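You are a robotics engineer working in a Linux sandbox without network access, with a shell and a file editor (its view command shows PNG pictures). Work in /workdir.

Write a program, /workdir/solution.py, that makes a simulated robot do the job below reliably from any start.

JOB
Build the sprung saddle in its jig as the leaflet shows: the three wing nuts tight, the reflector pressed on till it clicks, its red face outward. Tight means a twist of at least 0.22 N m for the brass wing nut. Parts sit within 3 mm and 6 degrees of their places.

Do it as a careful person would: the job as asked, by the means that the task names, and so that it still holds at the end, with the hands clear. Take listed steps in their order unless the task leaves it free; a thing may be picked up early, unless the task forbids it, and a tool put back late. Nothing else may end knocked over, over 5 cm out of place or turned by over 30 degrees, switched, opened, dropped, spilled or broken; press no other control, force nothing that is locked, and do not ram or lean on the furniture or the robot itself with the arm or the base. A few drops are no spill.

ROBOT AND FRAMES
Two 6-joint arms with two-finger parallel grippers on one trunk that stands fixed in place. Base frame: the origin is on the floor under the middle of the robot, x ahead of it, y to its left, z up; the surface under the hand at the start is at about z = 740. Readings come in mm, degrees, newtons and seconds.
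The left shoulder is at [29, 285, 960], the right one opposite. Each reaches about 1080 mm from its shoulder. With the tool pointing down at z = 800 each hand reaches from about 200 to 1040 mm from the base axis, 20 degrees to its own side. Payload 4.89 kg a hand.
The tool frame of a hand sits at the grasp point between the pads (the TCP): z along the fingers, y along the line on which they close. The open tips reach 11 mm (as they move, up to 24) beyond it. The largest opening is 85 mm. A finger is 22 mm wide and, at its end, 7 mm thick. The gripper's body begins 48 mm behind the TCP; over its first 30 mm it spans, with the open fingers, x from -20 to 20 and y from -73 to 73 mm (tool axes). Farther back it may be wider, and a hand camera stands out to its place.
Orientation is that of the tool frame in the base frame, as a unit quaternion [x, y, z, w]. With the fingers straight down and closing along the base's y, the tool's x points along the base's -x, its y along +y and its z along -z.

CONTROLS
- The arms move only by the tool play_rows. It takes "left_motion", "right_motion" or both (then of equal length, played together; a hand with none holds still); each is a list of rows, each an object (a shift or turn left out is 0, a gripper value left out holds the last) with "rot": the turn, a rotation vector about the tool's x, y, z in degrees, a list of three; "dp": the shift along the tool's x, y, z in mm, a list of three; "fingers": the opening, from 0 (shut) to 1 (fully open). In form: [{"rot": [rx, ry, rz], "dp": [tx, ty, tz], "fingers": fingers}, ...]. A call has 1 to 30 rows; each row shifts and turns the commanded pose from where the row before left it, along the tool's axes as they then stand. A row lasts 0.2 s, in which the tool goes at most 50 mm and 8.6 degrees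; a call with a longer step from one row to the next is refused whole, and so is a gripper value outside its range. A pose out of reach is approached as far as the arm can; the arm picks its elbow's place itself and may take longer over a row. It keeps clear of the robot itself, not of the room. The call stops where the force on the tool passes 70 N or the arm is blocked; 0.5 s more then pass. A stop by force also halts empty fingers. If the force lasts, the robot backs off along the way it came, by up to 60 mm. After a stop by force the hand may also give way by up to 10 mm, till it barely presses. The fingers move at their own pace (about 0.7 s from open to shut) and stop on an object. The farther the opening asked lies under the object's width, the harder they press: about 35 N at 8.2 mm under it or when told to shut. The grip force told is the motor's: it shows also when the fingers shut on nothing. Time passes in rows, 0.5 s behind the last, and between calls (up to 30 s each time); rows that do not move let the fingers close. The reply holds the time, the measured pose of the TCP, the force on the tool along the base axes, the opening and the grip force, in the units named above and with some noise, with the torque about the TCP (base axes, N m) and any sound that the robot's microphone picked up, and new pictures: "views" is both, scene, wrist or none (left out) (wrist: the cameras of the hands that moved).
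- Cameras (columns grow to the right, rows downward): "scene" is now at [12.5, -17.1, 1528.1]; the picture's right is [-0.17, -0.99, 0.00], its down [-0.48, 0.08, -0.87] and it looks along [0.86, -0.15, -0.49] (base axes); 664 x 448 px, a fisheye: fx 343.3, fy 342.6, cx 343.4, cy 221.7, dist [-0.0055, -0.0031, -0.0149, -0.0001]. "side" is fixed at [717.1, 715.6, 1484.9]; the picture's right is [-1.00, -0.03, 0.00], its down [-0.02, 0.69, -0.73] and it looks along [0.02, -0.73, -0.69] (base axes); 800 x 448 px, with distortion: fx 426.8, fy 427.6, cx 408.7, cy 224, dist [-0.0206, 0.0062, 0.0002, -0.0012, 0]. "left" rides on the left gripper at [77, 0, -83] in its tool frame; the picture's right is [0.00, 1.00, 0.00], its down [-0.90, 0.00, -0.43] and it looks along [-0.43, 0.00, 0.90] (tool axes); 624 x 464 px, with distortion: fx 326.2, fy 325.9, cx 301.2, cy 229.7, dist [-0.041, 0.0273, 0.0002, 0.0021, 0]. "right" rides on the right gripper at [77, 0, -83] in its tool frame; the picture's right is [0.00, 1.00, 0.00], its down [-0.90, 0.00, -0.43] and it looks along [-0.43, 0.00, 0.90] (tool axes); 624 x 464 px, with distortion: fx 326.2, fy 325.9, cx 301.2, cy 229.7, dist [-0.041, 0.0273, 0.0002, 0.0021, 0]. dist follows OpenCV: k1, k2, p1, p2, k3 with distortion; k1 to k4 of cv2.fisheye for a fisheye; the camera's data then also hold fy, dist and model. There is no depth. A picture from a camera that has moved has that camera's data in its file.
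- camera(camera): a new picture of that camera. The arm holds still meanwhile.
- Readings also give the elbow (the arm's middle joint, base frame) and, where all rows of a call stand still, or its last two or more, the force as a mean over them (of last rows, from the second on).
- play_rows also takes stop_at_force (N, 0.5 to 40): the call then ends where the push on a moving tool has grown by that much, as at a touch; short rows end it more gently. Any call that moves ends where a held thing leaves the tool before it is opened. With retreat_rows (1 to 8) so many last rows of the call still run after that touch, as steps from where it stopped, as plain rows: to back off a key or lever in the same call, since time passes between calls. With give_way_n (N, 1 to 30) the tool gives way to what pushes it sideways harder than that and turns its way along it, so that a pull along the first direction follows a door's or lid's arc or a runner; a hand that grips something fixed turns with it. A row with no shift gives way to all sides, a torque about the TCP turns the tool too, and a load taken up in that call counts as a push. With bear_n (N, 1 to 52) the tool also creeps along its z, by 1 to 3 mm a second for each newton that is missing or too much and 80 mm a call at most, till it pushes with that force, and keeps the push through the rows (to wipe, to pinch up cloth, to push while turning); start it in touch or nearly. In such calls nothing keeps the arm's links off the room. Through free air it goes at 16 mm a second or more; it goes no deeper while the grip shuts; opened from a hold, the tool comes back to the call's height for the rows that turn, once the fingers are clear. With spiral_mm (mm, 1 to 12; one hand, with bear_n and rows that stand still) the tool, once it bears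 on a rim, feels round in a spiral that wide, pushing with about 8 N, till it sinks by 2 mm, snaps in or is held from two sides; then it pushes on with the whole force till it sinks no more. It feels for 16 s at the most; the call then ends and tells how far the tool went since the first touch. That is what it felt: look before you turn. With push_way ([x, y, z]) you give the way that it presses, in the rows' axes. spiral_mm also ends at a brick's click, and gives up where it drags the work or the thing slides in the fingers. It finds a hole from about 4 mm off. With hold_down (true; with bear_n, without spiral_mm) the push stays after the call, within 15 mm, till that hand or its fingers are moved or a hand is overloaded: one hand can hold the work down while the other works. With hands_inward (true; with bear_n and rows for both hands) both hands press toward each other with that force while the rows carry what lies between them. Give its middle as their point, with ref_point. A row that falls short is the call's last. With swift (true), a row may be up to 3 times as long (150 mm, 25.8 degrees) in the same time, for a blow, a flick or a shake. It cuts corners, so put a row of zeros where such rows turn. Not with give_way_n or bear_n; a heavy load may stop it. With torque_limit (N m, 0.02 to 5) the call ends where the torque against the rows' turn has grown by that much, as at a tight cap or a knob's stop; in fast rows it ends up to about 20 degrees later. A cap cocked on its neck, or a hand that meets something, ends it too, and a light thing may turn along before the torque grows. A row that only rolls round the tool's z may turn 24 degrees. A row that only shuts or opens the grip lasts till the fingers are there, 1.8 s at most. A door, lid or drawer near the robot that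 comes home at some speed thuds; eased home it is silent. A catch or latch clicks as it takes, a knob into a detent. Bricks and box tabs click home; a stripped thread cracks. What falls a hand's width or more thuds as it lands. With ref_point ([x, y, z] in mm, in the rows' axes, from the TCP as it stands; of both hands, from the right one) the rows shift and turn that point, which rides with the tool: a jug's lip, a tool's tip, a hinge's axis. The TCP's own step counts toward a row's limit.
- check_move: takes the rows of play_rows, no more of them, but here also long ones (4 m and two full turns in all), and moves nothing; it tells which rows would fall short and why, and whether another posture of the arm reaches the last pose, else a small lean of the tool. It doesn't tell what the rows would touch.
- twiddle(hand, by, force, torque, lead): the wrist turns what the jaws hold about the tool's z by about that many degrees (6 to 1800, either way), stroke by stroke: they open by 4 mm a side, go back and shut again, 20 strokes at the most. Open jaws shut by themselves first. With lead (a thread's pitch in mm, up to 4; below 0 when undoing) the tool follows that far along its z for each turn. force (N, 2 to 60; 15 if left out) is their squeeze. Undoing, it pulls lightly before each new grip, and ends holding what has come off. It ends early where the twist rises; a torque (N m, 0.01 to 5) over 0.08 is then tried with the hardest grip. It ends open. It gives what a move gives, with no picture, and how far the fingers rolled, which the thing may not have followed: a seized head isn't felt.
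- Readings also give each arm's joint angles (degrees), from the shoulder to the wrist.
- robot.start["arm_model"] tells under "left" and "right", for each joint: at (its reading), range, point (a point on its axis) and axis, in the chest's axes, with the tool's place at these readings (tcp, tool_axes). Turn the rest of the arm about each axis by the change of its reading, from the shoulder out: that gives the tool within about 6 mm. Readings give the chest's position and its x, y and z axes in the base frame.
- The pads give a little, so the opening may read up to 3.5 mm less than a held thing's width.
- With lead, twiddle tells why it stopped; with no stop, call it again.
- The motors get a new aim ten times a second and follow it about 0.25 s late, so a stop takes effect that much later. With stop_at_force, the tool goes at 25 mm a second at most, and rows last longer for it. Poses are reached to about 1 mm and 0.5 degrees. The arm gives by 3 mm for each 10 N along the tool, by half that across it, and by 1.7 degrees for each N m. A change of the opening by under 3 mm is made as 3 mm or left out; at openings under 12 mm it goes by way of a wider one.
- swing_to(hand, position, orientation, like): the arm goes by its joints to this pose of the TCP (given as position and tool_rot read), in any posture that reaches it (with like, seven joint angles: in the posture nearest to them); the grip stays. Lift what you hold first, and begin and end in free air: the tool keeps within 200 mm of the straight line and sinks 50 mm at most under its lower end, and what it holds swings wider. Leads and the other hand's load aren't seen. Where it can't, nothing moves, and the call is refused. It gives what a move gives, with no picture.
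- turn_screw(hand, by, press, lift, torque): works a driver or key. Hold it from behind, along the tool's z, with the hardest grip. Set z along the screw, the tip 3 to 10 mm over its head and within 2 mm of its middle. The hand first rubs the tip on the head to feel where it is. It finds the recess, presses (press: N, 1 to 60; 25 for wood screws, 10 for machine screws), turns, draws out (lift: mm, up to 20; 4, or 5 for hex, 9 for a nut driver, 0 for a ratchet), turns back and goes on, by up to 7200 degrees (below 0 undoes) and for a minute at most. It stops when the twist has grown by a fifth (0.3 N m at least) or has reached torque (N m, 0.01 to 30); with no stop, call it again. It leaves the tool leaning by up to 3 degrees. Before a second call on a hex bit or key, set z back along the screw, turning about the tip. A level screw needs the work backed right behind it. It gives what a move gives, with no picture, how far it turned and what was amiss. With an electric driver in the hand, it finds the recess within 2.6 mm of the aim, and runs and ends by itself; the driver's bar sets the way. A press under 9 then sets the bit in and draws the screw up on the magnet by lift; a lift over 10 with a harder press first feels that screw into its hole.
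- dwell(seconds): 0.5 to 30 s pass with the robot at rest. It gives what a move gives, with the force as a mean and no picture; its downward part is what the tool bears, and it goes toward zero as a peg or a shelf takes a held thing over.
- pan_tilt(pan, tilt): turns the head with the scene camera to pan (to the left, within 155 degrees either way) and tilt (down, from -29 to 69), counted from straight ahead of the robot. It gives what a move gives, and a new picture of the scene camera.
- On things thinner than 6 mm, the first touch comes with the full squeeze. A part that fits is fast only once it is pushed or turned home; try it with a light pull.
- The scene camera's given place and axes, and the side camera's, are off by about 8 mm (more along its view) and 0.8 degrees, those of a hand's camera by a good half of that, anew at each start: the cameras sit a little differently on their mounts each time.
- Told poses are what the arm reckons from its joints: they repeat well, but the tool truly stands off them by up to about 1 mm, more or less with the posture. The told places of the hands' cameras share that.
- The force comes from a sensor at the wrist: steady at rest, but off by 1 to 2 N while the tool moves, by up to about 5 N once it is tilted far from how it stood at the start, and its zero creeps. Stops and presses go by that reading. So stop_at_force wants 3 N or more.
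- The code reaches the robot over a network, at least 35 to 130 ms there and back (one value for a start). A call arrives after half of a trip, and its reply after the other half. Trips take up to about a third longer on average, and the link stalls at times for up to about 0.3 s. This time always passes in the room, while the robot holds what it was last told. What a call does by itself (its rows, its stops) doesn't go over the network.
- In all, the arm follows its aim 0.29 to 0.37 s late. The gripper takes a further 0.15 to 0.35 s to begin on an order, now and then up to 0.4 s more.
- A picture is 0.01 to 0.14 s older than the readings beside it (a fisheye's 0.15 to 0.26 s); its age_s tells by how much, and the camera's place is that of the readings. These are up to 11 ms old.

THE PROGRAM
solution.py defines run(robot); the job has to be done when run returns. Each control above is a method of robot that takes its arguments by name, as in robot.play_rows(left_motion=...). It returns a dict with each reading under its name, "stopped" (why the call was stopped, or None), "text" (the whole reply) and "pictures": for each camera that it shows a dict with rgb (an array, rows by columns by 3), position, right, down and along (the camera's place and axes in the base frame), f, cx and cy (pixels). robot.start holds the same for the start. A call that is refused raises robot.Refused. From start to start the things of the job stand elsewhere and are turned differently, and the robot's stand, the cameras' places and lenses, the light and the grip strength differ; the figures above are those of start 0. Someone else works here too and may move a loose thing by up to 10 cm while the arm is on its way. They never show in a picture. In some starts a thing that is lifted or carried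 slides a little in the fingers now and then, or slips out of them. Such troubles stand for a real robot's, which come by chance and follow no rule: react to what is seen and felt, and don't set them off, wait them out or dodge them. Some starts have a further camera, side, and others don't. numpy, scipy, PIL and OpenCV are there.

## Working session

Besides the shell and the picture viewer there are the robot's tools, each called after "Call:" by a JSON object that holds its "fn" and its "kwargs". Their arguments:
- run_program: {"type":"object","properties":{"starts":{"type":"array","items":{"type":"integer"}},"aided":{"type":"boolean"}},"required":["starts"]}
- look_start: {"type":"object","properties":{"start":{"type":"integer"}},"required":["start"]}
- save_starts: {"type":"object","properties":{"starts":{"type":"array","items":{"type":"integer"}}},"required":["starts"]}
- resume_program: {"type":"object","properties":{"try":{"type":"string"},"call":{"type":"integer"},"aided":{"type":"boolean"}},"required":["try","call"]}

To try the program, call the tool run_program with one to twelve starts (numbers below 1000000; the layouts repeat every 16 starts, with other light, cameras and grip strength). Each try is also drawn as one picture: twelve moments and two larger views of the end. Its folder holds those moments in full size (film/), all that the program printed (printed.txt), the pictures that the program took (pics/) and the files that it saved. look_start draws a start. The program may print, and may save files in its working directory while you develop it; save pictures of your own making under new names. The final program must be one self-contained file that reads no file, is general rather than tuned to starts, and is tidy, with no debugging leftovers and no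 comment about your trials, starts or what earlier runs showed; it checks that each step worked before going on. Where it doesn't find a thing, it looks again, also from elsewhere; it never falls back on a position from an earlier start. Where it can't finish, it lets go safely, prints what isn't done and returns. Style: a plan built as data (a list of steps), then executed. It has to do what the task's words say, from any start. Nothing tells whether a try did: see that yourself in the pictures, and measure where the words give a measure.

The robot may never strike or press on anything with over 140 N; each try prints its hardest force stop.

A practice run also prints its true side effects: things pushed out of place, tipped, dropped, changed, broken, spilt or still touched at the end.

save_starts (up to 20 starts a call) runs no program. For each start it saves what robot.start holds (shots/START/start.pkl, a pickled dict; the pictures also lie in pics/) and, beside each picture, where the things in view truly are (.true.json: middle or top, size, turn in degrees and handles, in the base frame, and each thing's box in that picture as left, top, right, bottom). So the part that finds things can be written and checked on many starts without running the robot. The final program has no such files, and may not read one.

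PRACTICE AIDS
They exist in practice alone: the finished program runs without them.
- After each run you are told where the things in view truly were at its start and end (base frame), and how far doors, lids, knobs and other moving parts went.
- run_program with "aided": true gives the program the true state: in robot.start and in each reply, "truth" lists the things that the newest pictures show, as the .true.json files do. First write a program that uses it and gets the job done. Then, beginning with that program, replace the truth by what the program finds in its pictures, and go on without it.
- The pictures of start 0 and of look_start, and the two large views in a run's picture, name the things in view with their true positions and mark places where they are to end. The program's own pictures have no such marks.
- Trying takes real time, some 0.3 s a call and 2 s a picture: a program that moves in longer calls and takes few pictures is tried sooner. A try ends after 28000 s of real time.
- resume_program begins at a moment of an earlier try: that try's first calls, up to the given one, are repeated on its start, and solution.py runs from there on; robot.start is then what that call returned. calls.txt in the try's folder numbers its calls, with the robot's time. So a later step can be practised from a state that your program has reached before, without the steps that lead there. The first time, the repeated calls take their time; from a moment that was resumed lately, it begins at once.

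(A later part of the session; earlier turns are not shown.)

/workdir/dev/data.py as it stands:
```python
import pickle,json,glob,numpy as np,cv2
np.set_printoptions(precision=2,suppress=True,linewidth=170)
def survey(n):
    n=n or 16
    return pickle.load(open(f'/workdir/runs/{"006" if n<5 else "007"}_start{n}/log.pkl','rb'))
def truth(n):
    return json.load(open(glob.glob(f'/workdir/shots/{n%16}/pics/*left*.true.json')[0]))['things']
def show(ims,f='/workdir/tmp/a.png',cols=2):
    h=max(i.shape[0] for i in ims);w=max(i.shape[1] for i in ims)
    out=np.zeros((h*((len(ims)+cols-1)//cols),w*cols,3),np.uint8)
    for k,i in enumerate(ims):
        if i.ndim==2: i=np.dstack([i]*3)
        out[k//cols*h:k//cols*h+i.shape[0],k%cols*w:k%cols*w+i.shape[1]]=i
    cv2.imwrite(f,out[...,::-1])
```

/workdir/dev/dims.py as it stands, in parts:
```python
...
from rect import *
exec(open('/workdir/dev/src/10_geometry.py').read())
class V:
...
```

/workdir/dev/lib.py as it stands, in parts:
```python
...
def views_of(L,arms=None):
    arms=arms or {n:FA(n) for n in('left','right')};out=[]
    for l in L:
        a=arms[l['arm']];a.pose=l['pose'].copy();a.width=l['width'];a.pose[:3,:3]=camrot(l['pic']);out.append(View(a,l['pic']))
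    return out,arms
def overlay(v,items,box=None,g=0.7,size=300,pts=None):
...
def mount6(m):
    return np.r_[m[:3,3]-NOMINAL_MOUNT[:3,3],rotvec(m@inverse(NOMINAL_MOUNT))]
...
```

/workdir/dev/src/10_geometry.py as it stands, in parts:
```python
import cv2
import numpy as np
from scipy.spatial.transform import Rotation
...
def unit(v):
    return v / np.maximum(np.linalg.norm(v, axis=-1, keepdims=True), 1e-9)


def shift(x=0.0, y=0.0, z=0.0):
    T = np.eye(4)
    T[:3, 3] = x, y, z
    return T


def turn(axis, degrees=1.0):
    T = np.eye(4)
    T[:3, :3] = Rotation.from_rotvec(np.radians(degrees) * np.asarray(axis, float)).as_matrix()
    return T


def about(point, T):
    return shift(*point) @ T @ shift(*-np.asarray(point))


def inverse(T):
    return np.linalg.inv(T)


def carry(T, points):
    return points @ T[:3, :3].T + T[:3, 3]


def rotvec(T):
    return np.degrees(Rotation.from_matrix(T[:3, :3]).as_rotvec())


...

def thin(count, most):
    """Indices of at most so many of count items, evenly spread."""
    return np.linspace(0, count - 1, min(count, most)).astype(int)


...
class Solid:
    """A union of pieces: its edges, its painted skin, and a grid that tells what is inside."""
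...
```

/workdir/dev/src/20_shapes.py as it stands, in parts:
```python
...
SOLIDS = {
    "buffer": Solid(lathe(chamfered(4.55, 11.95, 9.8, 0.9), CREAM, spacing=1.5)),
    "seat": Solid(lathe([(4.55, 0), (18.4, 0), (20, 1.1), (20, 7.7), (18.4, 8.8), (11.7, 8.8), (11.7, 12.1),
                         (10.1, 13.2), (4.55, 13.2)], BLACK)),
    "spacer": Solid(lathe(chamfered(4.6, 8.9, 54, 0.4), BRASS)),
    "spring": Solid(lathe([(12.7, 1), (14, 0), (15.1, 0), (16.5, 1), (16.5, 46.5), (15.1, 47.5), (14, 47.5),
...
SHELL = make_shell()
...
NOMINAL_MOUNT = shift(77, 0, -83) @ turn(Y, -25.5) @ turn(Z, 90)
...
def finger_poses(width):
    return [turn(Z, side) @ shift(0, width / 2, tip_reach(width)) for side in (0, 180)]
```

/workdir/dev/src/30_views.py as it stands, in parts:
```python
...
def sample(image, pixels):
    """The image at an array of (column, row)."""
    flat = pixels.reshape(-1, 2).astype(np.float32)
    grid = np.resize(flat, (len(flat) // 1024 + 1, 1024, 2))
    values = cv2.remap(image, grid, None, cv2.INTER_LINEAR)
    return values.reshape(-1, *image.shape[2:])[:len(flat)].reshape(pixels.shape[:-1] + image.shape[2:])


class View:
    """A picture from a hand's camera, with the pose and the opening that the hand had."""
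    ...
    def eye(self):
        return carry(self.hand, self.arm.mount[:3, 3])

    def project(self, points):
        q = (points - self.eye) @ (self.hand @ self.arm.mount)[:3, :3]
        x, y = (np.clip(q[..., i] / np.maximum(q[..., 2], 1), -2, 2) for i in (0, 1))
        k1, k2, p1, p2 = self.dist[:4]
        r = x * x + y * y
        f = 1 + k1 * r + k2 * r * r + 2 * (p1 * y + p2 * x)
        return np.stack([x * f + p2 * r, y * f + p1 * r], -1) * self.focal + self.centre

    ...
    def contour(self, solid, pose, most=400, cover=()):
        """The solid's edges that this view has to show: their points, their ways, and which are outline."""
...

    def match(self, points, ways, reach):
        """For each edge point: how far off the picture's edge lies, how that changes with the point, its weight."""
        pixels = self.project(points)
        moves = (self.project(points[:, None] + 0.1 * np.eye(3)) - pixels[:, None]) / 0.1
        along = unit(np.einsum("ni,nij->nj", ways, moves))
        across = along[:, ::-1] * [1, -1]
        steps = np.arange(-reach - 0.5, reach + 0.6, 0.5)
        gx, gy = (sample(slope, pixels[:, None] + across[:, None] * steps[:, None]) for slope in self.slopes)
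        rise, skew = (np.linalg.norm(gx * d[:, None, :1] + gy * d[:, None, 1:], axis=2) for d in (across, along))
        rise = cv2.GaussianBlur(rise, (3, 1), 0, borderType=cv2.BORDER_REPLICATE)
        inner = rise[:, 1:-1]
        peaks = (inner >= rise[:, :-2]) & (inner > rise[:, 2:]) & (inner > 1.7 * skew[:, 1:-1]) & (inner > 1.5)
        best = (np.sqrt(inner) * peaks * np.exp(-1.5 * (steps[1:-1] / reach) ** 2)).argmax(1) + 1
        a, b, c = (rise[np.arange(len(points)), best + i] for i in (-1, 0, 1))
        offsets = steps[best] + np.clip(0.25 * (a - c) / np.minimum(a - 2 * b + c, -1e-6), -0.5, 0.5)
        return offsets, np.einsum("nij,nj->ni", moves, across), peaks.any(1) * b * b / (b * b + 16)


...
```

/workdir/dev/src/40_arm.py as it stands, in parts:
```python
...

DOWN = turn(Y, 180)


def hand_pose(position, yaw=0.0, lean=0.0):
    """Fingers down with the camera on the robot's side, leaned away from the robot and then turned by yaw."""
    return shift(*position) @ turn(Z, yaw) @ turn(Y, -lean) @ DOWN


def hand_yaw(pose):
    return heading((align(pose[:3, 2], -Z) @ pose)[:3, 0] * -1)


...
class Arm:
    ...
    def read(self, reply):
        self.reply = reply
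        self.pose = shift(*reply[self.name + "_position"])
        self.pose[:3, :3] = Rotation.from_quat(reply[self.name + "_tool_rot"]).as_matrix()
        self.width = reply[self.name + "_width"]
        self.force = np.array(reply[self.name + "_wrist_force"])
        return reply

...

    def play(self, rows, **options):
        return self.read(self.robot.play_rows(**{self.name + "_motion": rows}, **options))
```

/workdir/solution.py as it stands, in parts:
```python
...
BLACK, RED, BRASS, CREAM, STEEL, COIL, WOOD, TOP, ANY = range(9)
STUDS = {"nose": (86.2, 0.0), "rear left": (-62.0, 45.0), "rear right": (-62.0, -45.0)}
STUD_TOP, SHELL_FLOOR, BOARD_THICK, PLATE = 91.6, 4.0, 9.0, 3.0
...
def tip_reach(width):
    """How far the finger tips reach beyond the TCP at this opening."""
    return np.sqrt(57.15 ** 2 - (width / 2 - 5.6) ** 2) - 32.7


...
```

```bash
cd /workdir && python - <<'EOF'
p='/workdir/dev/src/10_geometry.py';s=open(p).read()
s=s.replace("""    T[:3, :3] = Rotation.from_rotvec(np.radians(degrees) * np.asarray(axis, float)).as_matrix()
""","""    T[:3, :3] = cv2.Rodrigues(np.radians(degrees) * np.asarray(axis, float))[0]
""")
s=s.replace('''def inverse(T):''','''def nudge(step, pivot=(0, 0, 0)):
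    """Six numbers as a shift and a turn about the pivot."""
    return shift(*step[:3]) @ about(pivot, turn(step[3:]))


def inverse(T):''')
s=s.replace('''def thin(count''','''def lattice(*axes):
    return np.stack(np.meshgrid(*axes, indexing="ij"), -1).reshape(-1, len(axes)).astype(float)


def thin(count''')
s=s.replace("import cv2\n","from functools import cached_property\n\nimport cv2\n")
open(p,'w').write(s)
p='/workdir/dev/src/30_views.py';s=open(p).read()
s=s[:s.index("    def match(")]+'''    def linearise(self, points, ways):
        """For edge points: their pixels, how these move with the points, and the way across the edge."""
        pixels = self.project(points)
        moves = (self.project(points[:, None] + 0.1 * np.eye(3)) - pixels[:, None]) / 0.1
        return pixels, moves, unit(np.einsum("ni,nij->nj", ways, moves))[:, ::-1] * [1, -1]

    def match(self, points, ways, reach):
        """For edge points: how far off the picture's edge lies, how that changes with the point, and its weight."""
        pixels, moves, across = self.linearise(points, ways)
        steps = np.arange(-reach - 0.5, reach + 0.6, 0.5)
        gx, gy = (sample(slope, pixels[:, None] + across[:, None] * steps[:, None]) for slope in self.slopes)
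        rise, skew = (np.linalg.norm(gx * d[:, None, :1] + gy * d[:, None, 1:], axis=2)
                      for d in (across, across[:, ::-1] * [1, -1]))
        rise = cv2.GaussianBlur(rise, (3, 1), 0, borderType=cv2.BORDER_REPLICATE)
        inner = rise[:, 1:-1]
        peaks = (inner >= rise[:, :-2]) & (inner > rise[:, 2:]) & (inner > 1.7 * skew[:, 1:-1]) & (inner > 1.5)
        best = (np.sqrt(inner) * peaks * np.exp(-1.5 * (steps[1:-1] / reach) ** 2)).argmax(1) + 1
        a, b, c = (rise[np.arange(len(points)), best + i] for i in (-1, 0, 1))
        offsets = steps[best] + np.clip(0.25 * (a - c) / np.minimum(a - 2 * b + c, -1e-6), -0.5, 0.5)
        return offsets, np.einsum("nij,nj->ni", moves, across), peaks.any(1) * b * b / (b * b + 16)

    @cached_property
    def edge_maps(self):
        """For eight directions, how clearly an edge runs across each of them near each pixel."""
        gx, gy = self.slopes
        rises = [np.linalg.norm(gx * np.float32(np.cos(a)) + gy * np.float32(np.sin(a)), axis=2)
                 for a in np.arange(8) * np.pi / 8]
        clear = [np.maximum(rises[k] - 1.5 * rises[k - 4], 0) ** 2 for k in range(8)]
        return np.array([cv2.GaussianBlur(c / (c + 0.1 * rise ** 2 + 25), (0, 0), 1.0) for c, rise in zip(clear, rises)])

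    def echo(self, points, ways, offsets):
        """For each offset of the edge points, how many of them come to lie on edges of the picture."""
        pixels, moves, across = self.linearise(points, ways)
        u, v = (np.clip(offsets @ moves[..., i].T + pixels[:, i] + 0.5, 0, self.size[i] - 1).astype(int) for i in (0, 1))
        return self.edge_maps[np.rint(np.arctan2(across[:, 1], across[:, 0]) * 8 / np.pi).astype(int) % 8, v, u].sum(1)


def adjust(sights, slack, reaches, cover=()):
    """Finds the numbers that lay the solids' edges on those of the pictures.

    sights: (view, solid, its pose as a function of the numbers). slack: how large each number may be.
    reaches: how far edges are sought in each round, in pixels. Also returns the share of edges borne out."""
    stiff, x, share = np.diag(1 / np.square(slack)), np.zeros(len(slack)), 0.0
    for reach in reaches:
        rows = []
        for view, solid, place in sights:
            pose = place(x)
            points, ways, outline = view.contour(solid, pose, 400 + 4 * int(solid.radius), cover)
            if len(points):
                offsets, pull, weights = view.match(points, ways, reach)
                own = carry(inverse(pose), points)
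                slopes = [np.sum((carry(place(x + step), own) - points) * pull, 1) / 0.01
                          for step in 0.01 * np.eye(len(x))]
                rows.append(np.c_[offsets, weights, 0.4 + 0.6 * outline, np.transpose(slopes)])
        if sum(map(len, rows)) < 20:
            return x, 0.0
        rows, step = np.concatenate(rows), np.zeros(len(x))
        (offsets, weights, counts), slopes = rows[:, :3].T, rows[:, 3:]
        for _ in range(6):
            w = weights * counts / (1 + ((offsets - slopes @ step) / (reach / 3)) ** 2) / reach
            step = np.linalg.solve(slopes.T @ (slopes * w[:, None]) + stiff, slopes.T @ (offsets * w) - stiff @ x)
        x = x + step
        share = np.average(weights * np.exp(-(offsets - slopes @ step) ** 2), weights=counts)
    return x, share


def fit(solid, pose, views, slack, reaches=(4, 3, 2, 1.5), cover=()):
    """A solid's pose, bettered from the views, and the share of its edges that they bear out."""
    def place(x):
        return nudge(x, carry(pose, solid.middle)) @ pose
    x, share = adjust([(view, solid, place) for view in views], slack, reaches, cover)
    return place(x), share


def pad_sights(views):
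    return [(view, Solid(*map(pad, finger_poses(view.width)), cell=1.0), lambda x, hand=view.hand: hand @ nudge(x[:6]))
            for view in views]


def find_mount(arm, views):
    """Where a hand's camera truly sits, from the finger pads that it sees at several openings."""
    sights, offsets = pad_sights(views), lattice(*[np.arange(-12, 12.1, 0.75)] * 3)
    votes = sum(view.echo(*view.contour(pads, view.hand, 100)[:2], offsets @ view.hand[:3, :3].T)
                for view, pads, _ in sights)
    arm.mount = shift(*-offsets[votes.argmax()]) @ arm.mount
    x, share = adjust(sights, (3, 3, 3, 0.5, 0.5, 0.5), (5, 4, 3, 2, 1.5, 1.5))
    arm.mount = inverse(nudge(x)) @ arm.mount
    return share
'''
open(p,'w').write(s)
EOF
cat > /tmp/t.py <<'EOF'
exec(open('/workdir/dev/lib.py').read())
M={}
for n in range(16):
    V,A=views_of(survey(n))
    for a in A.values():
        t=time.time();vs=[v for v in V if v.arm is a]
        sh2=find_mount(a,[vs[0],vs[1],vs[6]]);m2=a.mount;a.mount=NOMINAL_MOUNT;sh=find_mount(a,vs);m=a.mount;M[n,a.name]=m
        print(n,a.name,mount6(m),round(sh,2),mount6(m2)-mount6(m),round(time.time()-t,1))
pickle.dump(M,open('dev/mounts.pkl','wb'));print(np.mean([mount6(m) for m in M.values()],0),np.std([mount6(m) for m in M.values()],0))
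EOF
python /tmp/t.py
```

```text
0 left [ 0.07  2.55 -2.61 -0.24 -0.14  0.37] 0.65 [-0.24  0.02 -0.06  0.04  0.16 -0.02] 1.1
0 right [-4.02  1.    4.76  0.12 -0.07  0.17] 0.68 [-0.18 -0.03 -0.04 -0.04  0.17  0.01] 1.0
1 left [-4.05 -3.07  5.43 -0.04 -0.65  0.51] 0.71 [-0.57 -0.02 -0.42 -0.    0.49 -0.01] 1.0
1 right [ 1.31 -4.19 -8.27  0.05  0.26 -0.17] 0.74 [-0.21 -0.02 -0.3  -0.02  0.24  0.02] 1.0
2 left [-3.3   0.98 -2.88 -0.16  0.12  0.07] 0.7 [-0.05  0.04 -0.1   0.03  0.08 -0.  ] 1.0
2 right [-9.13 -2.21  9.18 -0.24  0.59  0.47] 0.74 [ 0.11  0.   -0.28 -0.01  0.04  0.  ] 1.1
3 left [-2.46 -1.18  5.29  0.26  0.13 -0.36] 0.7 [-0.27  0.08 -0.2   0.02  0.25  0.03] 0.9
3 right [ 3.69  3.42  1.11  0.3  -0.1  -0.11] 0.72 [ 0.09 -0.07  0.1  -0.03 -0.07 -0.01] 0.9
4 left [-4.42  0.33  1.85  0.01  0.12  0.12] 0.69 [-0.19  0.03 -0.14  0.    0.17  0.01] 0.9
4 right [-2.96 -0.57 -3.5   0.01  0.12 -0.12] 0.69 [-0.37 -0.02 -0.19 -0.03  0.37  0.02] 0.9
5 left [ 2.29  0.71 -4.87 -0.09  0.32 -0.4 ] 0.68 [-0.27  0.09  0.03  0.02  0.19  0.04] 0.9
5 right [-5.95  2.13  2.07  0.21  0.48 -0.14] 0.72 [ 0.1  -0.05 -0.08 -0.02 -0.01 -0.01] 0.9
6 left [-4.39  0.41  8.59  0.03  0.04 -0.33] 0.7 [ 0.28 -0.    0.06 -0.   -0.18 -0.  ] 0.8
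6 right [ 1.23  0.21 -4.48  0.42 -0.33 -0.24] 0.68 [ 0.12  0.01 -0.32  0.    0.03  0.01] 0.8
7 left [ 2.44 -0.18 -3.18 -0.35  0.01 -0.28] 0.69 [-0.18  0.16 -0.16  0.05  0.17  0.06] 0.9
7 right [ 0.8   3.6   3.58 -0.39 -0.03 -0.54] 0.71 [-0.09  0.1  -0.08  0.03  0.08  0.04] 0.9
8 left [-2.16 -4.69  1.04  0.11  0.16  0.42] 0.69 [-0.33 -0.27 -0.25 -0.05  0.3  -0.13] 0.9
8 right [ 1.09  2.31  0.69 -0.83  0.28  0.13] 0.7 [-0.02  0.16 -0.    0.05  0.02  0.05] 0.9
9 left [ 3.95  4.06 -2.23 -0.22 -0.15 -0.03] 0.68 [-0.47  0.11 -0.12  0.06  0.36 -0.  ] 0.9
9 right [-2.89 -2.08  6.11  0.33 -0.13 -0.07] 0.67 [-0.49 -0.07 -0.34 -0.04  0.47 -0.01] 0.8
10 left [ 2.18  2.09 -3.7  -0.24 -0.2   0.19] 0.71 [-0.34 -0.   -0.21  0.02  0.27 -0.02] 0.8
10 right [ 1.14  2.89 -4.67  0.21 -0.09 -0.32] 0.71 [-0.23  0.05 -0.25 -0.01  0.22  0.03] 0.8
11 left [ 2.14  5.29 -5.69  0.14  0.06 -0.11] 0.7 [-0.04  0.06  0.21  0.   -0.02  0.03] 0.8
11 right [-5.49 -1.91  3.57  0.37 -0.17 -0.38] 0.69 [ 0.06 -0.03  0.11 -0.02 -0.08  0.01] 0.8
12 left [-1.79 -1.99  3.97  0.05 -0.02  0.24] 0.65 [-0.11 -0.02  0.04 -0.03  0.03  0.  ] 0.8
12 right [-0.28 -5.38  1.79 -0.24  0.21 -0.2 ] 0.65 [-0.46  0.   -0.29 -0.01  0.44  0.01] 0.8
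13 left [ 2.06 -2.27  1.05  0.32  0.19  0.32] 0.66 [-0.18 -0.1  -0.15 -0.03  0.18 -0.04] 0.8
13 right [ 1.43  0.75 -6.96  0.45  0.33 -0.04] 0.66 [-0.2  -0.18  0.73 -0.11  0.17 -0.02] 0.9
14 left [-3.62 -3.78  6.57  0.28  0.18  0.33] 0.7 [ 0.07 -0.05  0.21 -0.03 -0.1  -0.01] 0.9
14 right [ 2.16 -0.43 -0.37  0.41 -0.47 -0.  ] 0.68 [-0.54 -0.31  0.22 -0.16  0.39 -0.06] 0.9
15 left [-2.63 -0.84  0.08  0.23  0.25  0.3 ] 0.71 [-0.01 -0.04  0.08 -0.01 -0.01 -0.02] 0.9
15 right [-5.49  0.37  7.19 -0.15 -0.54  0.55] 0.73 [-0.15 -0.02 -0.26 -0.01  0.17 -0.01] 0.9
[-1.16 -0.05  0.64  0.04  0.02  0.01] [3.24 2.61 4.62 0.28 0.27 0.29]
```

```bash
cd /workdir && sed -i 's/np.arange(-12, 12.1, 0.75)/np.arange(-16, 17)/' dev/src/30_views.py && cat >> dev/lib.py <<'EOF'
KIND={'rubber spring seat':'seat','coil spring':'spring','spring cup':'cup','cream rubber buffer':'buffer','brass nose spacer':'spacer','black saddle frame':'frame','seat post':'post','red post collar':'collar','brass wing nut':'nut'}
def load(n):
    V,A=views_of(survey(n));M=pickle.load(open('/workdir/dev/mounts.pkl','rb'))
    for a in A.values(): a.mount=M[n%16,a.name]
    return V,A
def tpose(t):
    S=SOLIDS[KIND[t['name']]];return shift(*t['centre'])@turn(Z,t['yaw'])@shift(*-S.middle)
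EOF
cat > /tmp/t.py <<'EOF'
exec(open('/workdir/dev/lib.py').read())
SH={}
for n in range(16):
    V,A=load(n);tr=truth(n);p=[t for t in tr if t['name']=='seat post'][0]['centre']
    T=shift(p[0]+95,p[1]-351.5,749)@turn(Z,90)
    for a in A.values():
        vs=[v for v in V if v.arm is a];t=time.time()
        F,sh=fit(SHELL,T,vs,(5,5,5,.2,.2,2))
        def place(x,v): return v.hand@nudge(x[:6])@inverse(v.hand)@nudge(x[6:],F[:3,3])@F
        x,sh2=adjust(pad_sights(vs)+[(v,SHELL,lambda x,v=v:place(x,v)) for v in vs],(2,2,2,.4,.4,.4,3,3,3,.05,.05,1),(3,2,1.5,1.5))
        print(n,a.name,(F-T)[:3,3],rotvec(F@inverse(T)),round(sh,2),'joint',x[:6],(F-T)[:3,3]+x[6:9],round(time.time()-t,1));SH[n,a.name]=F
pickle.dump(SH,open('dev/shells.pkl','wb'))
show([overlay(v,[(SHELL,F)],size=600) for v in (V[10],V[11],V[12],V[13])])
EOF
python /tmp/t.py
```

```text
0 left [ 0.66  1.76 -1.32] [ 0.05 -0.07  0.11] 0.63 joint [ 0.05 -0.03  0.01 -0.06  0.16 -0.11] [ 0.89  1.32 -0.49] 0.3
0 right [-0.48  0.55 -0.08] [0.09 0.05 0.01] 0.68 joint [ 0.03 -0.01 -0.    0.04  0.13 -0.04] [0.12 0.52 0.76] 0.3
1 left [-0.65  0.25 -0.49] [0.03 0.09 0.08] 0.72 joint [ 0.05 -0.    0.01 -0.05  0.22 -0.01] [0.03 0.22 0.64] 0.3
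1 right [-1.48  0.79 -1.7 ] [0.21 0.26 0.04] 0.7 joint [ 0.07 -0.02  0.04  0.01  0.31 -0.05] [-0.21  0.57 -0.51] 0.3
2 left [ 0.13  1.24 -0.82] [0.06 0.03 0.08] 0.7 joint [ 0.01 -0.02 -0.01 -0.04  0.05 -0.08] [ 0.08  0.88 -0.52] 0.3
2 right [-0.54  1.56  0.5 ] [ 0.1  -0.11  0.08] 0.66 joint [-0.03 -0.04 -0.01 -0.04 -0.02 -0.1 ] [-0.31  1.22  0.36] 0.3
3 left [-1.33  0.11 -1.28] [-0.02  0.25  0.03] 0.69 joint [ 0.05 -0.01  0.04 -0.03  0.19 -0.04] [-0.8   0.01 -0.33] 0.3
3 right [-0.2   1.35  0.33] [ 0.11 -0.12  0.12] 0.72 joint [ 0.02 -0.02  0.    0.01  0.06 -0.06] [0.16 1.15 0.7 ] 0.3
4 left [-0.73 -0.27 -1.21] [ 0.04  0.26 -0.06] 0.67 joint [ 0.07 -0.01  0.02 -0.04  0.27 -0.04] [ 0.06 -0.29  0.03] 0.3
4 right [-1.7   0.93 -2.27] [0.19 0.11 0.1 ] 0.63 joint [ 0.09 -0.03  0.04  0.04  0.34 -0.11] [-0.17  0.62 -0.46] 0.3
5 left [-0.54  0.01 -0.94] [-0.13  0.11  0.02] 0.72 joint [ 0.06  0.01  0.03 -0.01  0.21  0.02] [0.18 0.13 0.12] 0.3
5 right [-0.07  0.29 -1.19] [ 0.22 -0.34  0.03] 0.71 joint [0.02 0.   0.01 0.04 0.05 0.01] [ 0.12  0.5  -0.78] 0.3
6 left [-0.05  0.1   0.03] [ 0.01  0.01 -0.01] 0.69 joint [ 0.02 -0.01  0.   -0.04  0.09 -0.03] [ 0.13 -0.06  0.57] 0.3
6 right [0.21 0.46 0.27] [ 0.04 -0.   -0.06] 0.66 joint [0.03 0.01 0.01 0.08 0.09 0.04] [0.43 0.91 0.95] 0.3
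7 left [-0.95  0.09 -1.32] [ 0.06  0.18 -0.04] 0.68 joint [ 0.06 -0.    0.02 -0.04  0.24 -0.01] [-0.2   0.08 -0.08] 0.3
7 right [ 0.03  0.21 -1.07] [ 0.12  0.05 -0.11] 0.65 joint [ 0.03  0.03 -0.    0.05  0.16  0.11] [ 0.26  0.67 -0.34] 0.3
8 left [-0.86 -0.09 -1.58] [-0.08  0.13 -0.04] 0.71 joint [ 0.08  0.01  0.06 -0.06  0.29 -0.  ] [ 0.11 -0.16 -0.04] 0.3
8 right [-0.75  0.15 -0.98] [ 0.04 -0.03  0.02] 0.7 joint [0.08 0.02 0.05 0.12 0.32 0.06] [0.17 0.66 1.04] 0.3
9 left [-0.71  0.65 -2.31] [-0.08  0.08 -0.01] 0.7 joint [ 0.1  -0.01  0.07 -0.05  0.36 -0.05] [ 0.36  0.52 -0.58] 0.3
9 right [0.54 0.82 0.82] [ 0.09 -0.14  0.07] 0.69 joint [0.01 0.01 0.   0.04 0.04 0.06] [0.51 1.11 1.05] 0.3
10 left [0.26 0.81 0.09] [-0.   -0.01  0.06] 0.7 joint [ 0.05 -0.01  0.02 -0.04  0.18 -0.02] [0.72 0.79 1.12] 0.3
10 right [-0.44  0.72 -1.08] [ 0.19 -0.07  0.03] 0.69 joint [ 0.04 -0.02 -0.01  0.03  0.17 -0.08] [0.39 0.47 0.03] 0.3
11 left [ 0.28  1.96 -2.93] [-0.1  -0.29 -0.23] 0.62 joint [ 0.07 -0.09 -0.01 -0.23  0.13 -0.34] [-0.49 -0.04 -1.31] 0.3
11 right [-0.4   1.66  0.14] [ 0.25 -0.21  0.1 ] 0.69 joint [ 0.03 -0.02  0.01  0.02  0.17 -0.06] [0.28 1.39 1.15] 0.3
12 left [ 0.32  1.13 -0.26] [ 0.13 -0.05  0.09] 0.66 joint [ 0.01 -0.03 -0.01 -0.08  0.04 -0.11] [0.23 0.45 0.13] 0.3
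12 right [ 0.63  0.2  -0.49] [ 0.25 -0.08 -0.1 ] 0.64 joint [ 0.04 -0.    0.04 -0.    0.14  0.  ] [1.12 0.16 0.  ] 0.3
13 left [-0.71  0.35 -1.71] [-0.    0.33 -0.09] 0.64 joint [ 0.07  0.02  0.05 -0.04  0.26  0.07] [ 0.34  0.56 -0.35] 0.3
13 right [-0.5   0.65 -1.6 ] [ 0.2  -0.19  0.04] 0.65 joint [0.07 0.02 0.07 0.05 0.23 0.09] [ 0.04  1.01 -0.43] 0.3
14 left [-0.11  0.25  0.02] [-0.04 -0.01  0.02] 0.71 joint [ 0.02 -0.01  0.01 -0.02  0.11 -0.04] [0.12 0.13 0.61] 0.3
14 right [-1.75 -0.37 -2.57] [ 0.16  0.08 -0.06] 0.64 joint [ 0.08 -0.    0.02  0.07  0.34 -0.  ] [-0.54 -0.28 -0.79] 0.3
15 left [-0.16  0.65 -0.57] [0.09 0.03 0.03] 0.68 joint [ 0.02 -0.02  0.02 -0.04  0.11 -0.1 ] [-0.01  0.22 -0.01] 0.3
15 right [-1.46  0.83  0.18] [0.05 0.12 0.09] 0.67 joint [ 0.04 -0.02  0.01 -0.01  0.21 -0.07] [-0.45  0.53  1.1 ] 0.3
```

View /workdir/tmp/a.png

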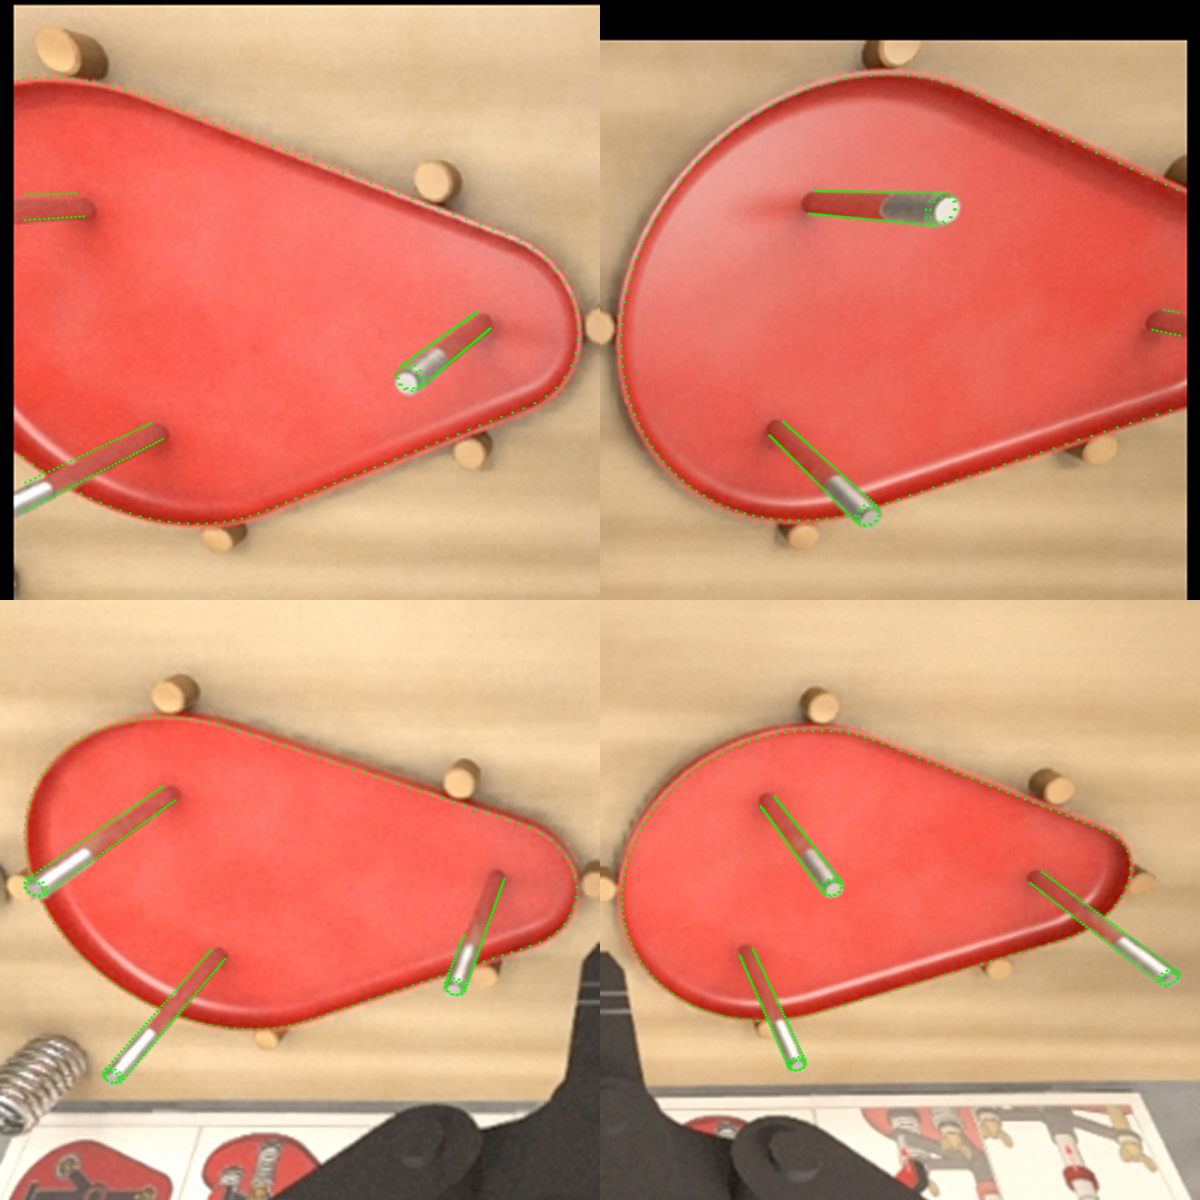

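```bash
cd /workdir && cat > /tmp/t.py <<'EOF'
exec(open('/workdir/dev/lib.py').read())
for n in (2,3,7,12):
    print(n,[(KIND[t['name']],*map(int,t['centre'][:2]),int(t['yaw'])) for t in truth(n)])
ims=[]
for n in (2,3,7,12):
    V,A=load(n);ims+=[V[8].rgb,V[9].rgb,V[12].rgb]
show(ims,cols=3)
EOF
python /tmp/t.py
```

```text
2 [('seat', 578, -284, 91), ('spring', 855, -243, 23), ('cup', 954, -31, -29), ('seat', 773, -493, -105), ('spring', 792, -430, 179), ('cup', 806, -312, -177), ('buffer', 710, 136, -55), ('buffer', 629, 303, 125), ('buffer', 760, 161, -172), ('buffer', 780, 204, -169), ('spacer', 802, 346, -86), ('frame', 902, 229, -90), ('post', 735, 305, -90), ('collar', 625, 162, -32), ('nut', 718, -389, 33), ('nut', 884, -404, 106)]
3 [('seat', 747, -263, -106), ('spring', 955, -188, -90), ('cup', 814, -172, -54), ('seat', 571, -303, 68), ('spring', 977, -299, -117), ('cup', 856, -397, 86), ('buffer', 774, 280, 92), ('buffer', 681, 280, -30), ('buffer', 691, 179, -177), ('buffer', 788, 243, -90), ('spacer', 788, 172, -135), ('frame', 902, 279, -90), ('post', 735, 355, -90), ('collar', 626, 408, -134), ('nut', 667, -194, 73), ('nut', 801, -371, 87)]
7 [('seat', 585, -255, 146), ('spring', 944, -206, 115), ('cup', 878, -196, 33), ('seat', 697, -196, -35), ('spring', 963, -325, 76), ('cup', 841, -383, -158), ('buffer', 744, 183, -84), ('buffer', 739, 313, -73), ('buffer', 788, 185, -90), ('buffer', 810, 396, 63), ('spacer', 800, 355, -90), ('frame', 902, 279, -90), ('post', 735, 355, -90), ('collar', 568, 283, 50), ('nut', 777, -197, -63), ('nut', 959, -270, 161)]
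12 [('seat', 755, -362, -5), ('spring', 877, -100, 96), ('cup', 947, -75, -161), ('seat', 652, -133, 61), ('spring', 948, -162, 73), ('cup', 871, -262, -8), ('buffer', 708, 290, 139), ('buffer', 555, 343, -62), ('buffer', 787, 324, -44), ('buffer', 694, 246, -72), ('spacer', 780, 457, -78), ('frame', 900, 432, -89), ('post', 735, 455, -90), ('collar', 698, 400, -14), ('nut', 694, -276, -131), ('nut', 797, -218, -107)]
```

View /workdir/tmp/a.png

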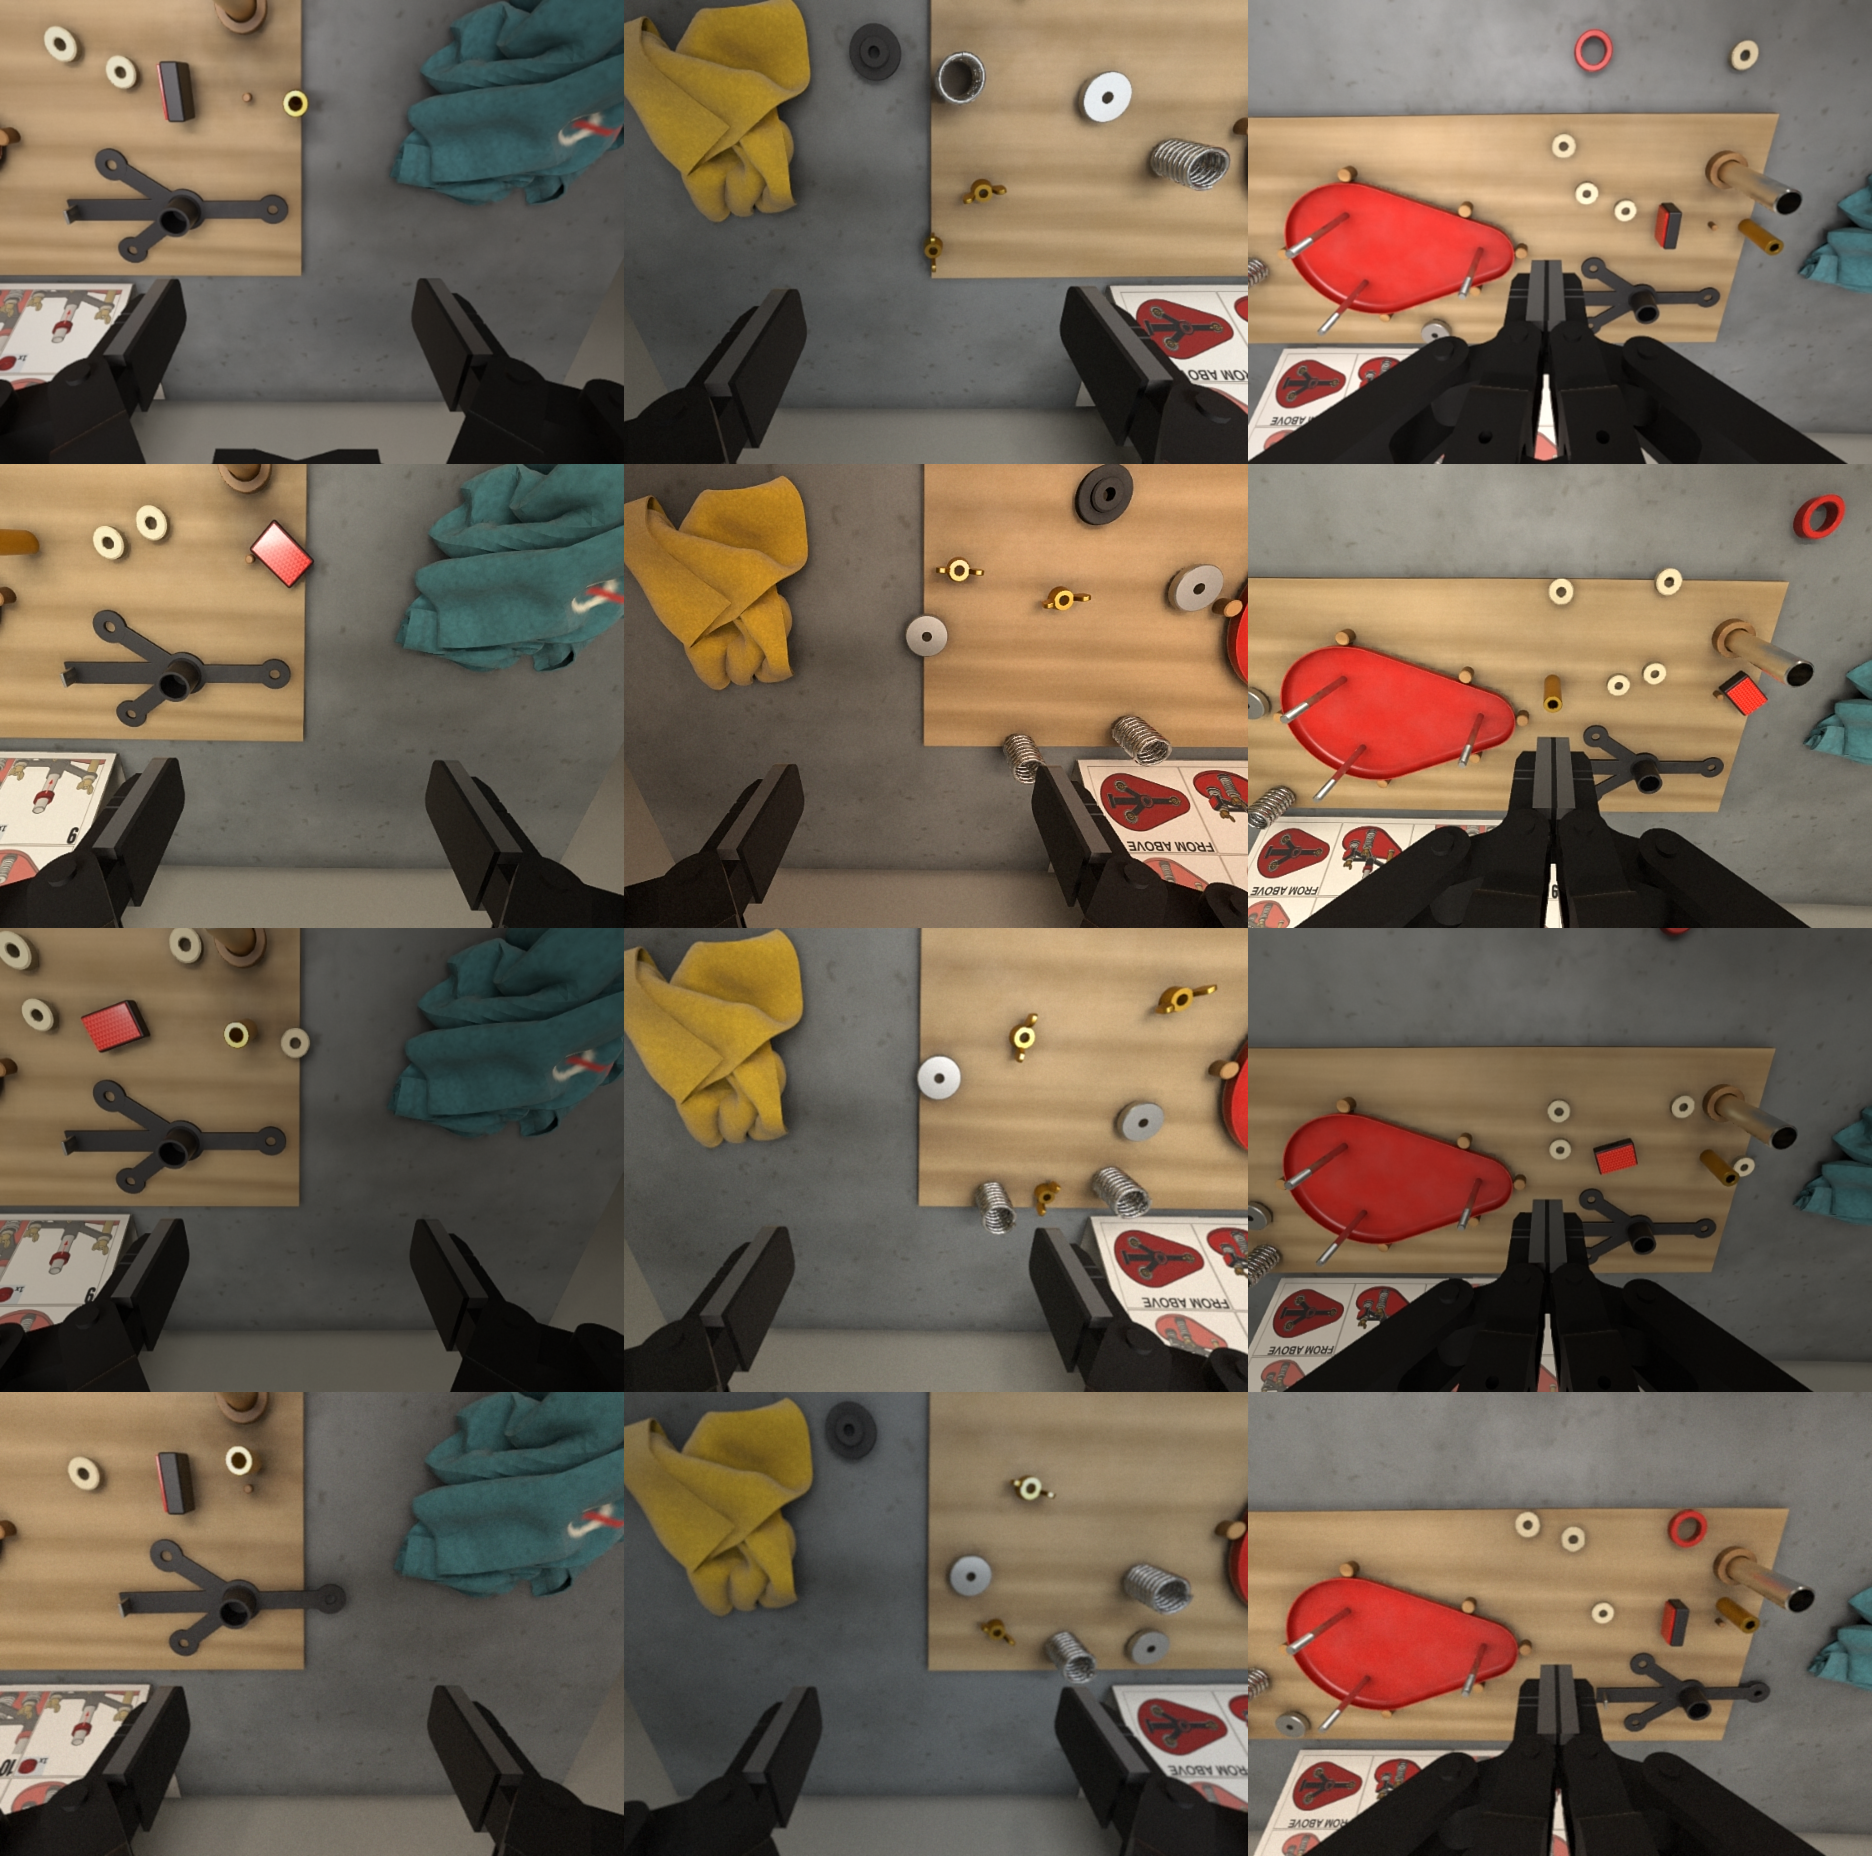

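```bash
cd /workdir && python - <<'EOF'
p='/workdir/dev/src/40_arm.py';s=open(p).read()
s=s[:s.index("    def play(")]+'''    def play(self, rows, **options):
        return self.read(self.robot.play_rows(**{self.name + "_motion": rows}, **options))

    def go(self, *goals, opening=None, look=False, pace=48.0, **options):
        """Moves through the poses; with look, comes to rest and returns the camera's view."""
        rows = self.rows(goals, pace) + [{"dp": [0, 0, 0]}] * (2 if look else 0 if goals else 1)
        if opening is not None:
            rows[0] = {**rows[0], "fingers": min(1.0, opening / WIDEST)}
        while len(rows) > 30:
            self.play(rows[:25], **options)
            rows = rows[25:]
        reply = self.play(rows, **options, **({"views": "wrist"} if look else {}))
        return View(self, reply["pictures"][self.name]) if look else reply
'''
s=s.replace('''        self.width = reply[self.name + "_width"]
''','''        if self.name in reply.get("pictures", {}):
            axes = np.transpose([reply["pictures"][self.name][key] for key in ("right", "down", "along")])
            self.pose[:3, :3] = Rotation.from_matrix(axes @ NOMINAL_MOUNT[:3, :3].T).as_matrix()
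        self.width = reply[self.name + "_width"]
''').replace("DOWN = turn(Y, 180)\n","DOWN, WIDEST = turn(Y, 180), 85.0\n")
open(p,'w').write(s)
EOF
cat > dev/ex1.py <<'EOF'


import pickle
np.set_printoptions(precision=2,suppress=True,linewidth=170)
LOG=[]
KIND={'rubber spring seat':'seat','coil spring':'spring','spring cup':'cup','cream rubber buffer':'buffer','brass nose spacer':'spacer','black saddle frame':'frame','seat post':'post','red post collar':'collar','brass wing nut':'nut'}
def lg(tag,v,**k):
    LOG.append(dict(tag=tag,arm=v.arm.name,pic=v.arm.reply['pictures'][v.arm.name],pose=v.hand,width=v.width,mount=v.arm.mount,**k));return v
def err(a,g): return np.r_[(a.pose-g)[:3,3],rotvec(a.pose@inverse(g))]
def say(a,tag,g=None):
    r=a.reply;print(' ',tag,'t',r['time_s'],'p',a.pose[:3,3],'F',a.force,'w',a.width,r[a.name+'_grip_force'],'stop',r['stopped'],'' if g is None else err(a,g))
def calibrate(a,shell):
    vs=[]
    for (x,y,z,yaw),w in [((-90,90,170,0),85),((20,60,170,0),30),((-20,20,170,60),55),((-20,-20,170,-60),85)]:
        vs.append(lg('cal',a.go(hand_pose(shell[:3,3]+[x,y*a.side,z],yaw),opening=w,look=True)))
    sh=find_mount(a,vs);F,s=fit(SHELL,shell,vs,(5,5,5,.2,.2,2),(6,4,3,2))
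    def place(x,v): return v.hand@nudge(x[:6])@inverse(v.hand)@nudge(x[6:],F[:3,3])@F
    x,s2=adjust(pad_sights(vs)+[(v,SHELL,lambda x,v=v:place(x,v)) for v in vs],(2,2,2,.4,.4,.4,3,3,3,.05,.05,1),(3,2,1.5,1.5))
    a.mount=inverse(nudge(x[:6]))@a.mount;a.shell=nudge(x[6:],F[:3,3])@F
    print(a.name,'cal',sh,s,x[:6],a.shell[:3,3],rotvec(a.shell))
def park(a): a.go(shift(0,0,60)@a.pose,hand_pose((560,450*a.side,960)))
def pick(a,kind,pose,yaw,tip,width):
    S=SOLIDS[kind]
    def grasp(pose): return hand_pose(pose[:3,3]+[0,0,tip+tip_reach(width)],yaw)
    g=grasp(pose);hi=grasp(pose);hi[2,3]=max(900,g[2,3]+60);up=a.pose.copy();up[2,3]=max(up[2,3],hi[2,3])
    v=lg('pre',a.go(up,hi,shift(0,0,60)@g,opening=width+24,look=True),kind=kind,guess=pose)
    p2,s=fit(S,pose,[v],(4,4,.5,.3,.3,5));print(kind,'seen',(p2-pose)[:3,3],round(s,2));pose=p2;g=grasp(pose)
    a.go(g);say(a,'at',g);a.go(opening=0);say(a,'shut',g)
    held=inverse(a.pose)@pose;hi=a.pose.copy();hi[2,3]=749+125+tip+tip_reach(width)+(pose[2,3]-749 if pose[2,3]>750 else 0);a.go(hi);return held
def inhand(kind,held,vs,cover=()):
    S=SOLIDS[kind];pl=lambda x:nudge(x,carry(held,S.middle))@held
    x,s=adjust([(v,S,lambda x,v=v:v.hand@pl(x)) for v in vs],(2,1,.6,.5,2,2),(7,5,3,2,1.5,1.5),cover);print('  inhand',x,round(s,2));return pl(x)
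def put(a,kind,held,stud,z,depth,placed,yaw=0,top=STUD_TOP,width=20):
    S=SOLIDS[kind];xy=STUDS.get(stud,(0,0))
    def hand(h):
        T=a.shell@shift(*xy,h)
        if kind!='frame': T=T@turn(Z,yaw-hand_yaw(T@inverse(held)))
        return T@inverse(held)
    back=hand(top+25);back=back@shift(-25,0,0);up=a.pose.copy();up[2,3]=max(up[2,3],back[2,3]);mid=back.copy();mid[2,3]=up[2,3]
    v=lg('hold',a.go(up,mid,back,look=True),kind=kind,held=held,shell=a.shell,stud=stud)
    held=inhand(kind,held,[v]);cover=[(S,v.hand@held)]+[(SOLIDS[k],a.shell@T) for k,T in placed]
    F,s=fit(SHELL,a.shell,[v],(2,2,.4,.05,.05,.5),cover=cover);print('  shell',carry(F,np.r_[xy,top])-carry(a.shell,np.r_[xy,top]),round(s,2));a.shell=F
    g=hand(top+4);a.go(g);say(a,'above',g)
    a.go(g,g,g);say(a,'again',g)
    g=hand(top-depth);r=a.go(g,pace=3,stop_at_force=4);say(a,'down',g)
    if r['stopped']:
        print(r['text'][:400])
        if a.pose[2,3]-g[2,3]>depth-3:
            r=a.play([{'dp':[0,0,0]}]*3,bear_n=6,spiral_mm=3);say(a,'spiral',g);print(r['text'][:500])
            g[:2,3]=a.pose[:2,3];r=a.go(g,pace=3,stop_at_force=4);say(a,'down2',g)
    if kind=='nut': return held
    r=a.go(opening=a.width+10);say(a,'open')
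    if 'hud' in r['text'] or 'ound' in r['text']: print(r['text'][:300])
    v=lg('after',a.go(shift(0,0,45)@a.pose,opening=a.width+10,look=True),kind=kind,shell=a.shell,stud=stud)
    T=a.shell@shift(*xy,z);F,s=fit(S,T,[v],(.5,.5,3,.3,.3,1),cover=[(SHELL,a.shell)]);print('  seated',(F-T)[:3,3],round(s,2));placed.append((kind,shift(*xy,z)))
def run(robot):
    try: main(robot)
    finally: pickle.dump(LOG,open('log.pkl','wb'))
def main(robot):
    L,R=Arm(robot,'left'),Arm(robot,'right');tr={}
    for t in robot.start['truth']:
        k=KIND[t['name']];tr.setdefault(k,[]).append(shift(*t['centre'])@turn(Z,t['yaw'])@shift(*-SOLIDS[k].middle))
    p=tr['post'][0][:3,3];shell=shift(p[0]+95,p[1]-351.5,749)@turn(Z,90);placed=[]
    park(R);calibrate(L,shell)
    put(L,'buffer',pick(L,'buffer',tr['buffer'][0],0,1.5,24),'nose',4,14,placed);park(L)
    calibrate(R,shell)
    put(R,'seat',pick(R,'seat',tr['seat'][0],0,1.5,40),'rear left',4,14,placed)
    put(R,'seat',pick(R,'seat',tr['seat'][1],90,1.5,40),'rear right',4,14,placed);park(R)
    put(L,'spacer',pick(L,'spacer',tr['spacer'][0],0,36,18),'nose',13.8,75,placed);park(L)
    put(R,'spring',pick(R,'spring',tr['spring'][0],0,26,33),'rear left',12.8,76,placed)
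    put(R,'spring',pick(R,'spring',tr['spring'][1],0,26,33),'rear right',12.8,76,placed)
    put(R,'cup',pick(R,'cup',tr['cup'][0],0,3,38),'rear left',55.4,35,placed)
    put(R,'cup',pick(R,'cup',tr['cup'][1],0,3,38),'rear right',55.4,35,placed);park(R)
    put(L,'frame',pick(L,'frame',tr['frame'][0],90,14,29),None,67.8,23,placed)
    for i,s in enumerate(STUDS): put(L,'buffer',pick(L,'buffer',tr['buffer'][i+1],0,2.5,24),s,70.8,19,placed)
    park(L);pickle.dump(dict(L=(L.mount,L.shell),R=(R.mount,R.shell),tr=tr,placed=placed),open('state.pkl','wb'))
EOF
cat dev/src/*.py dev/ex1.py > solution.py; python -c "import solution"
```

```text
(no output)
```

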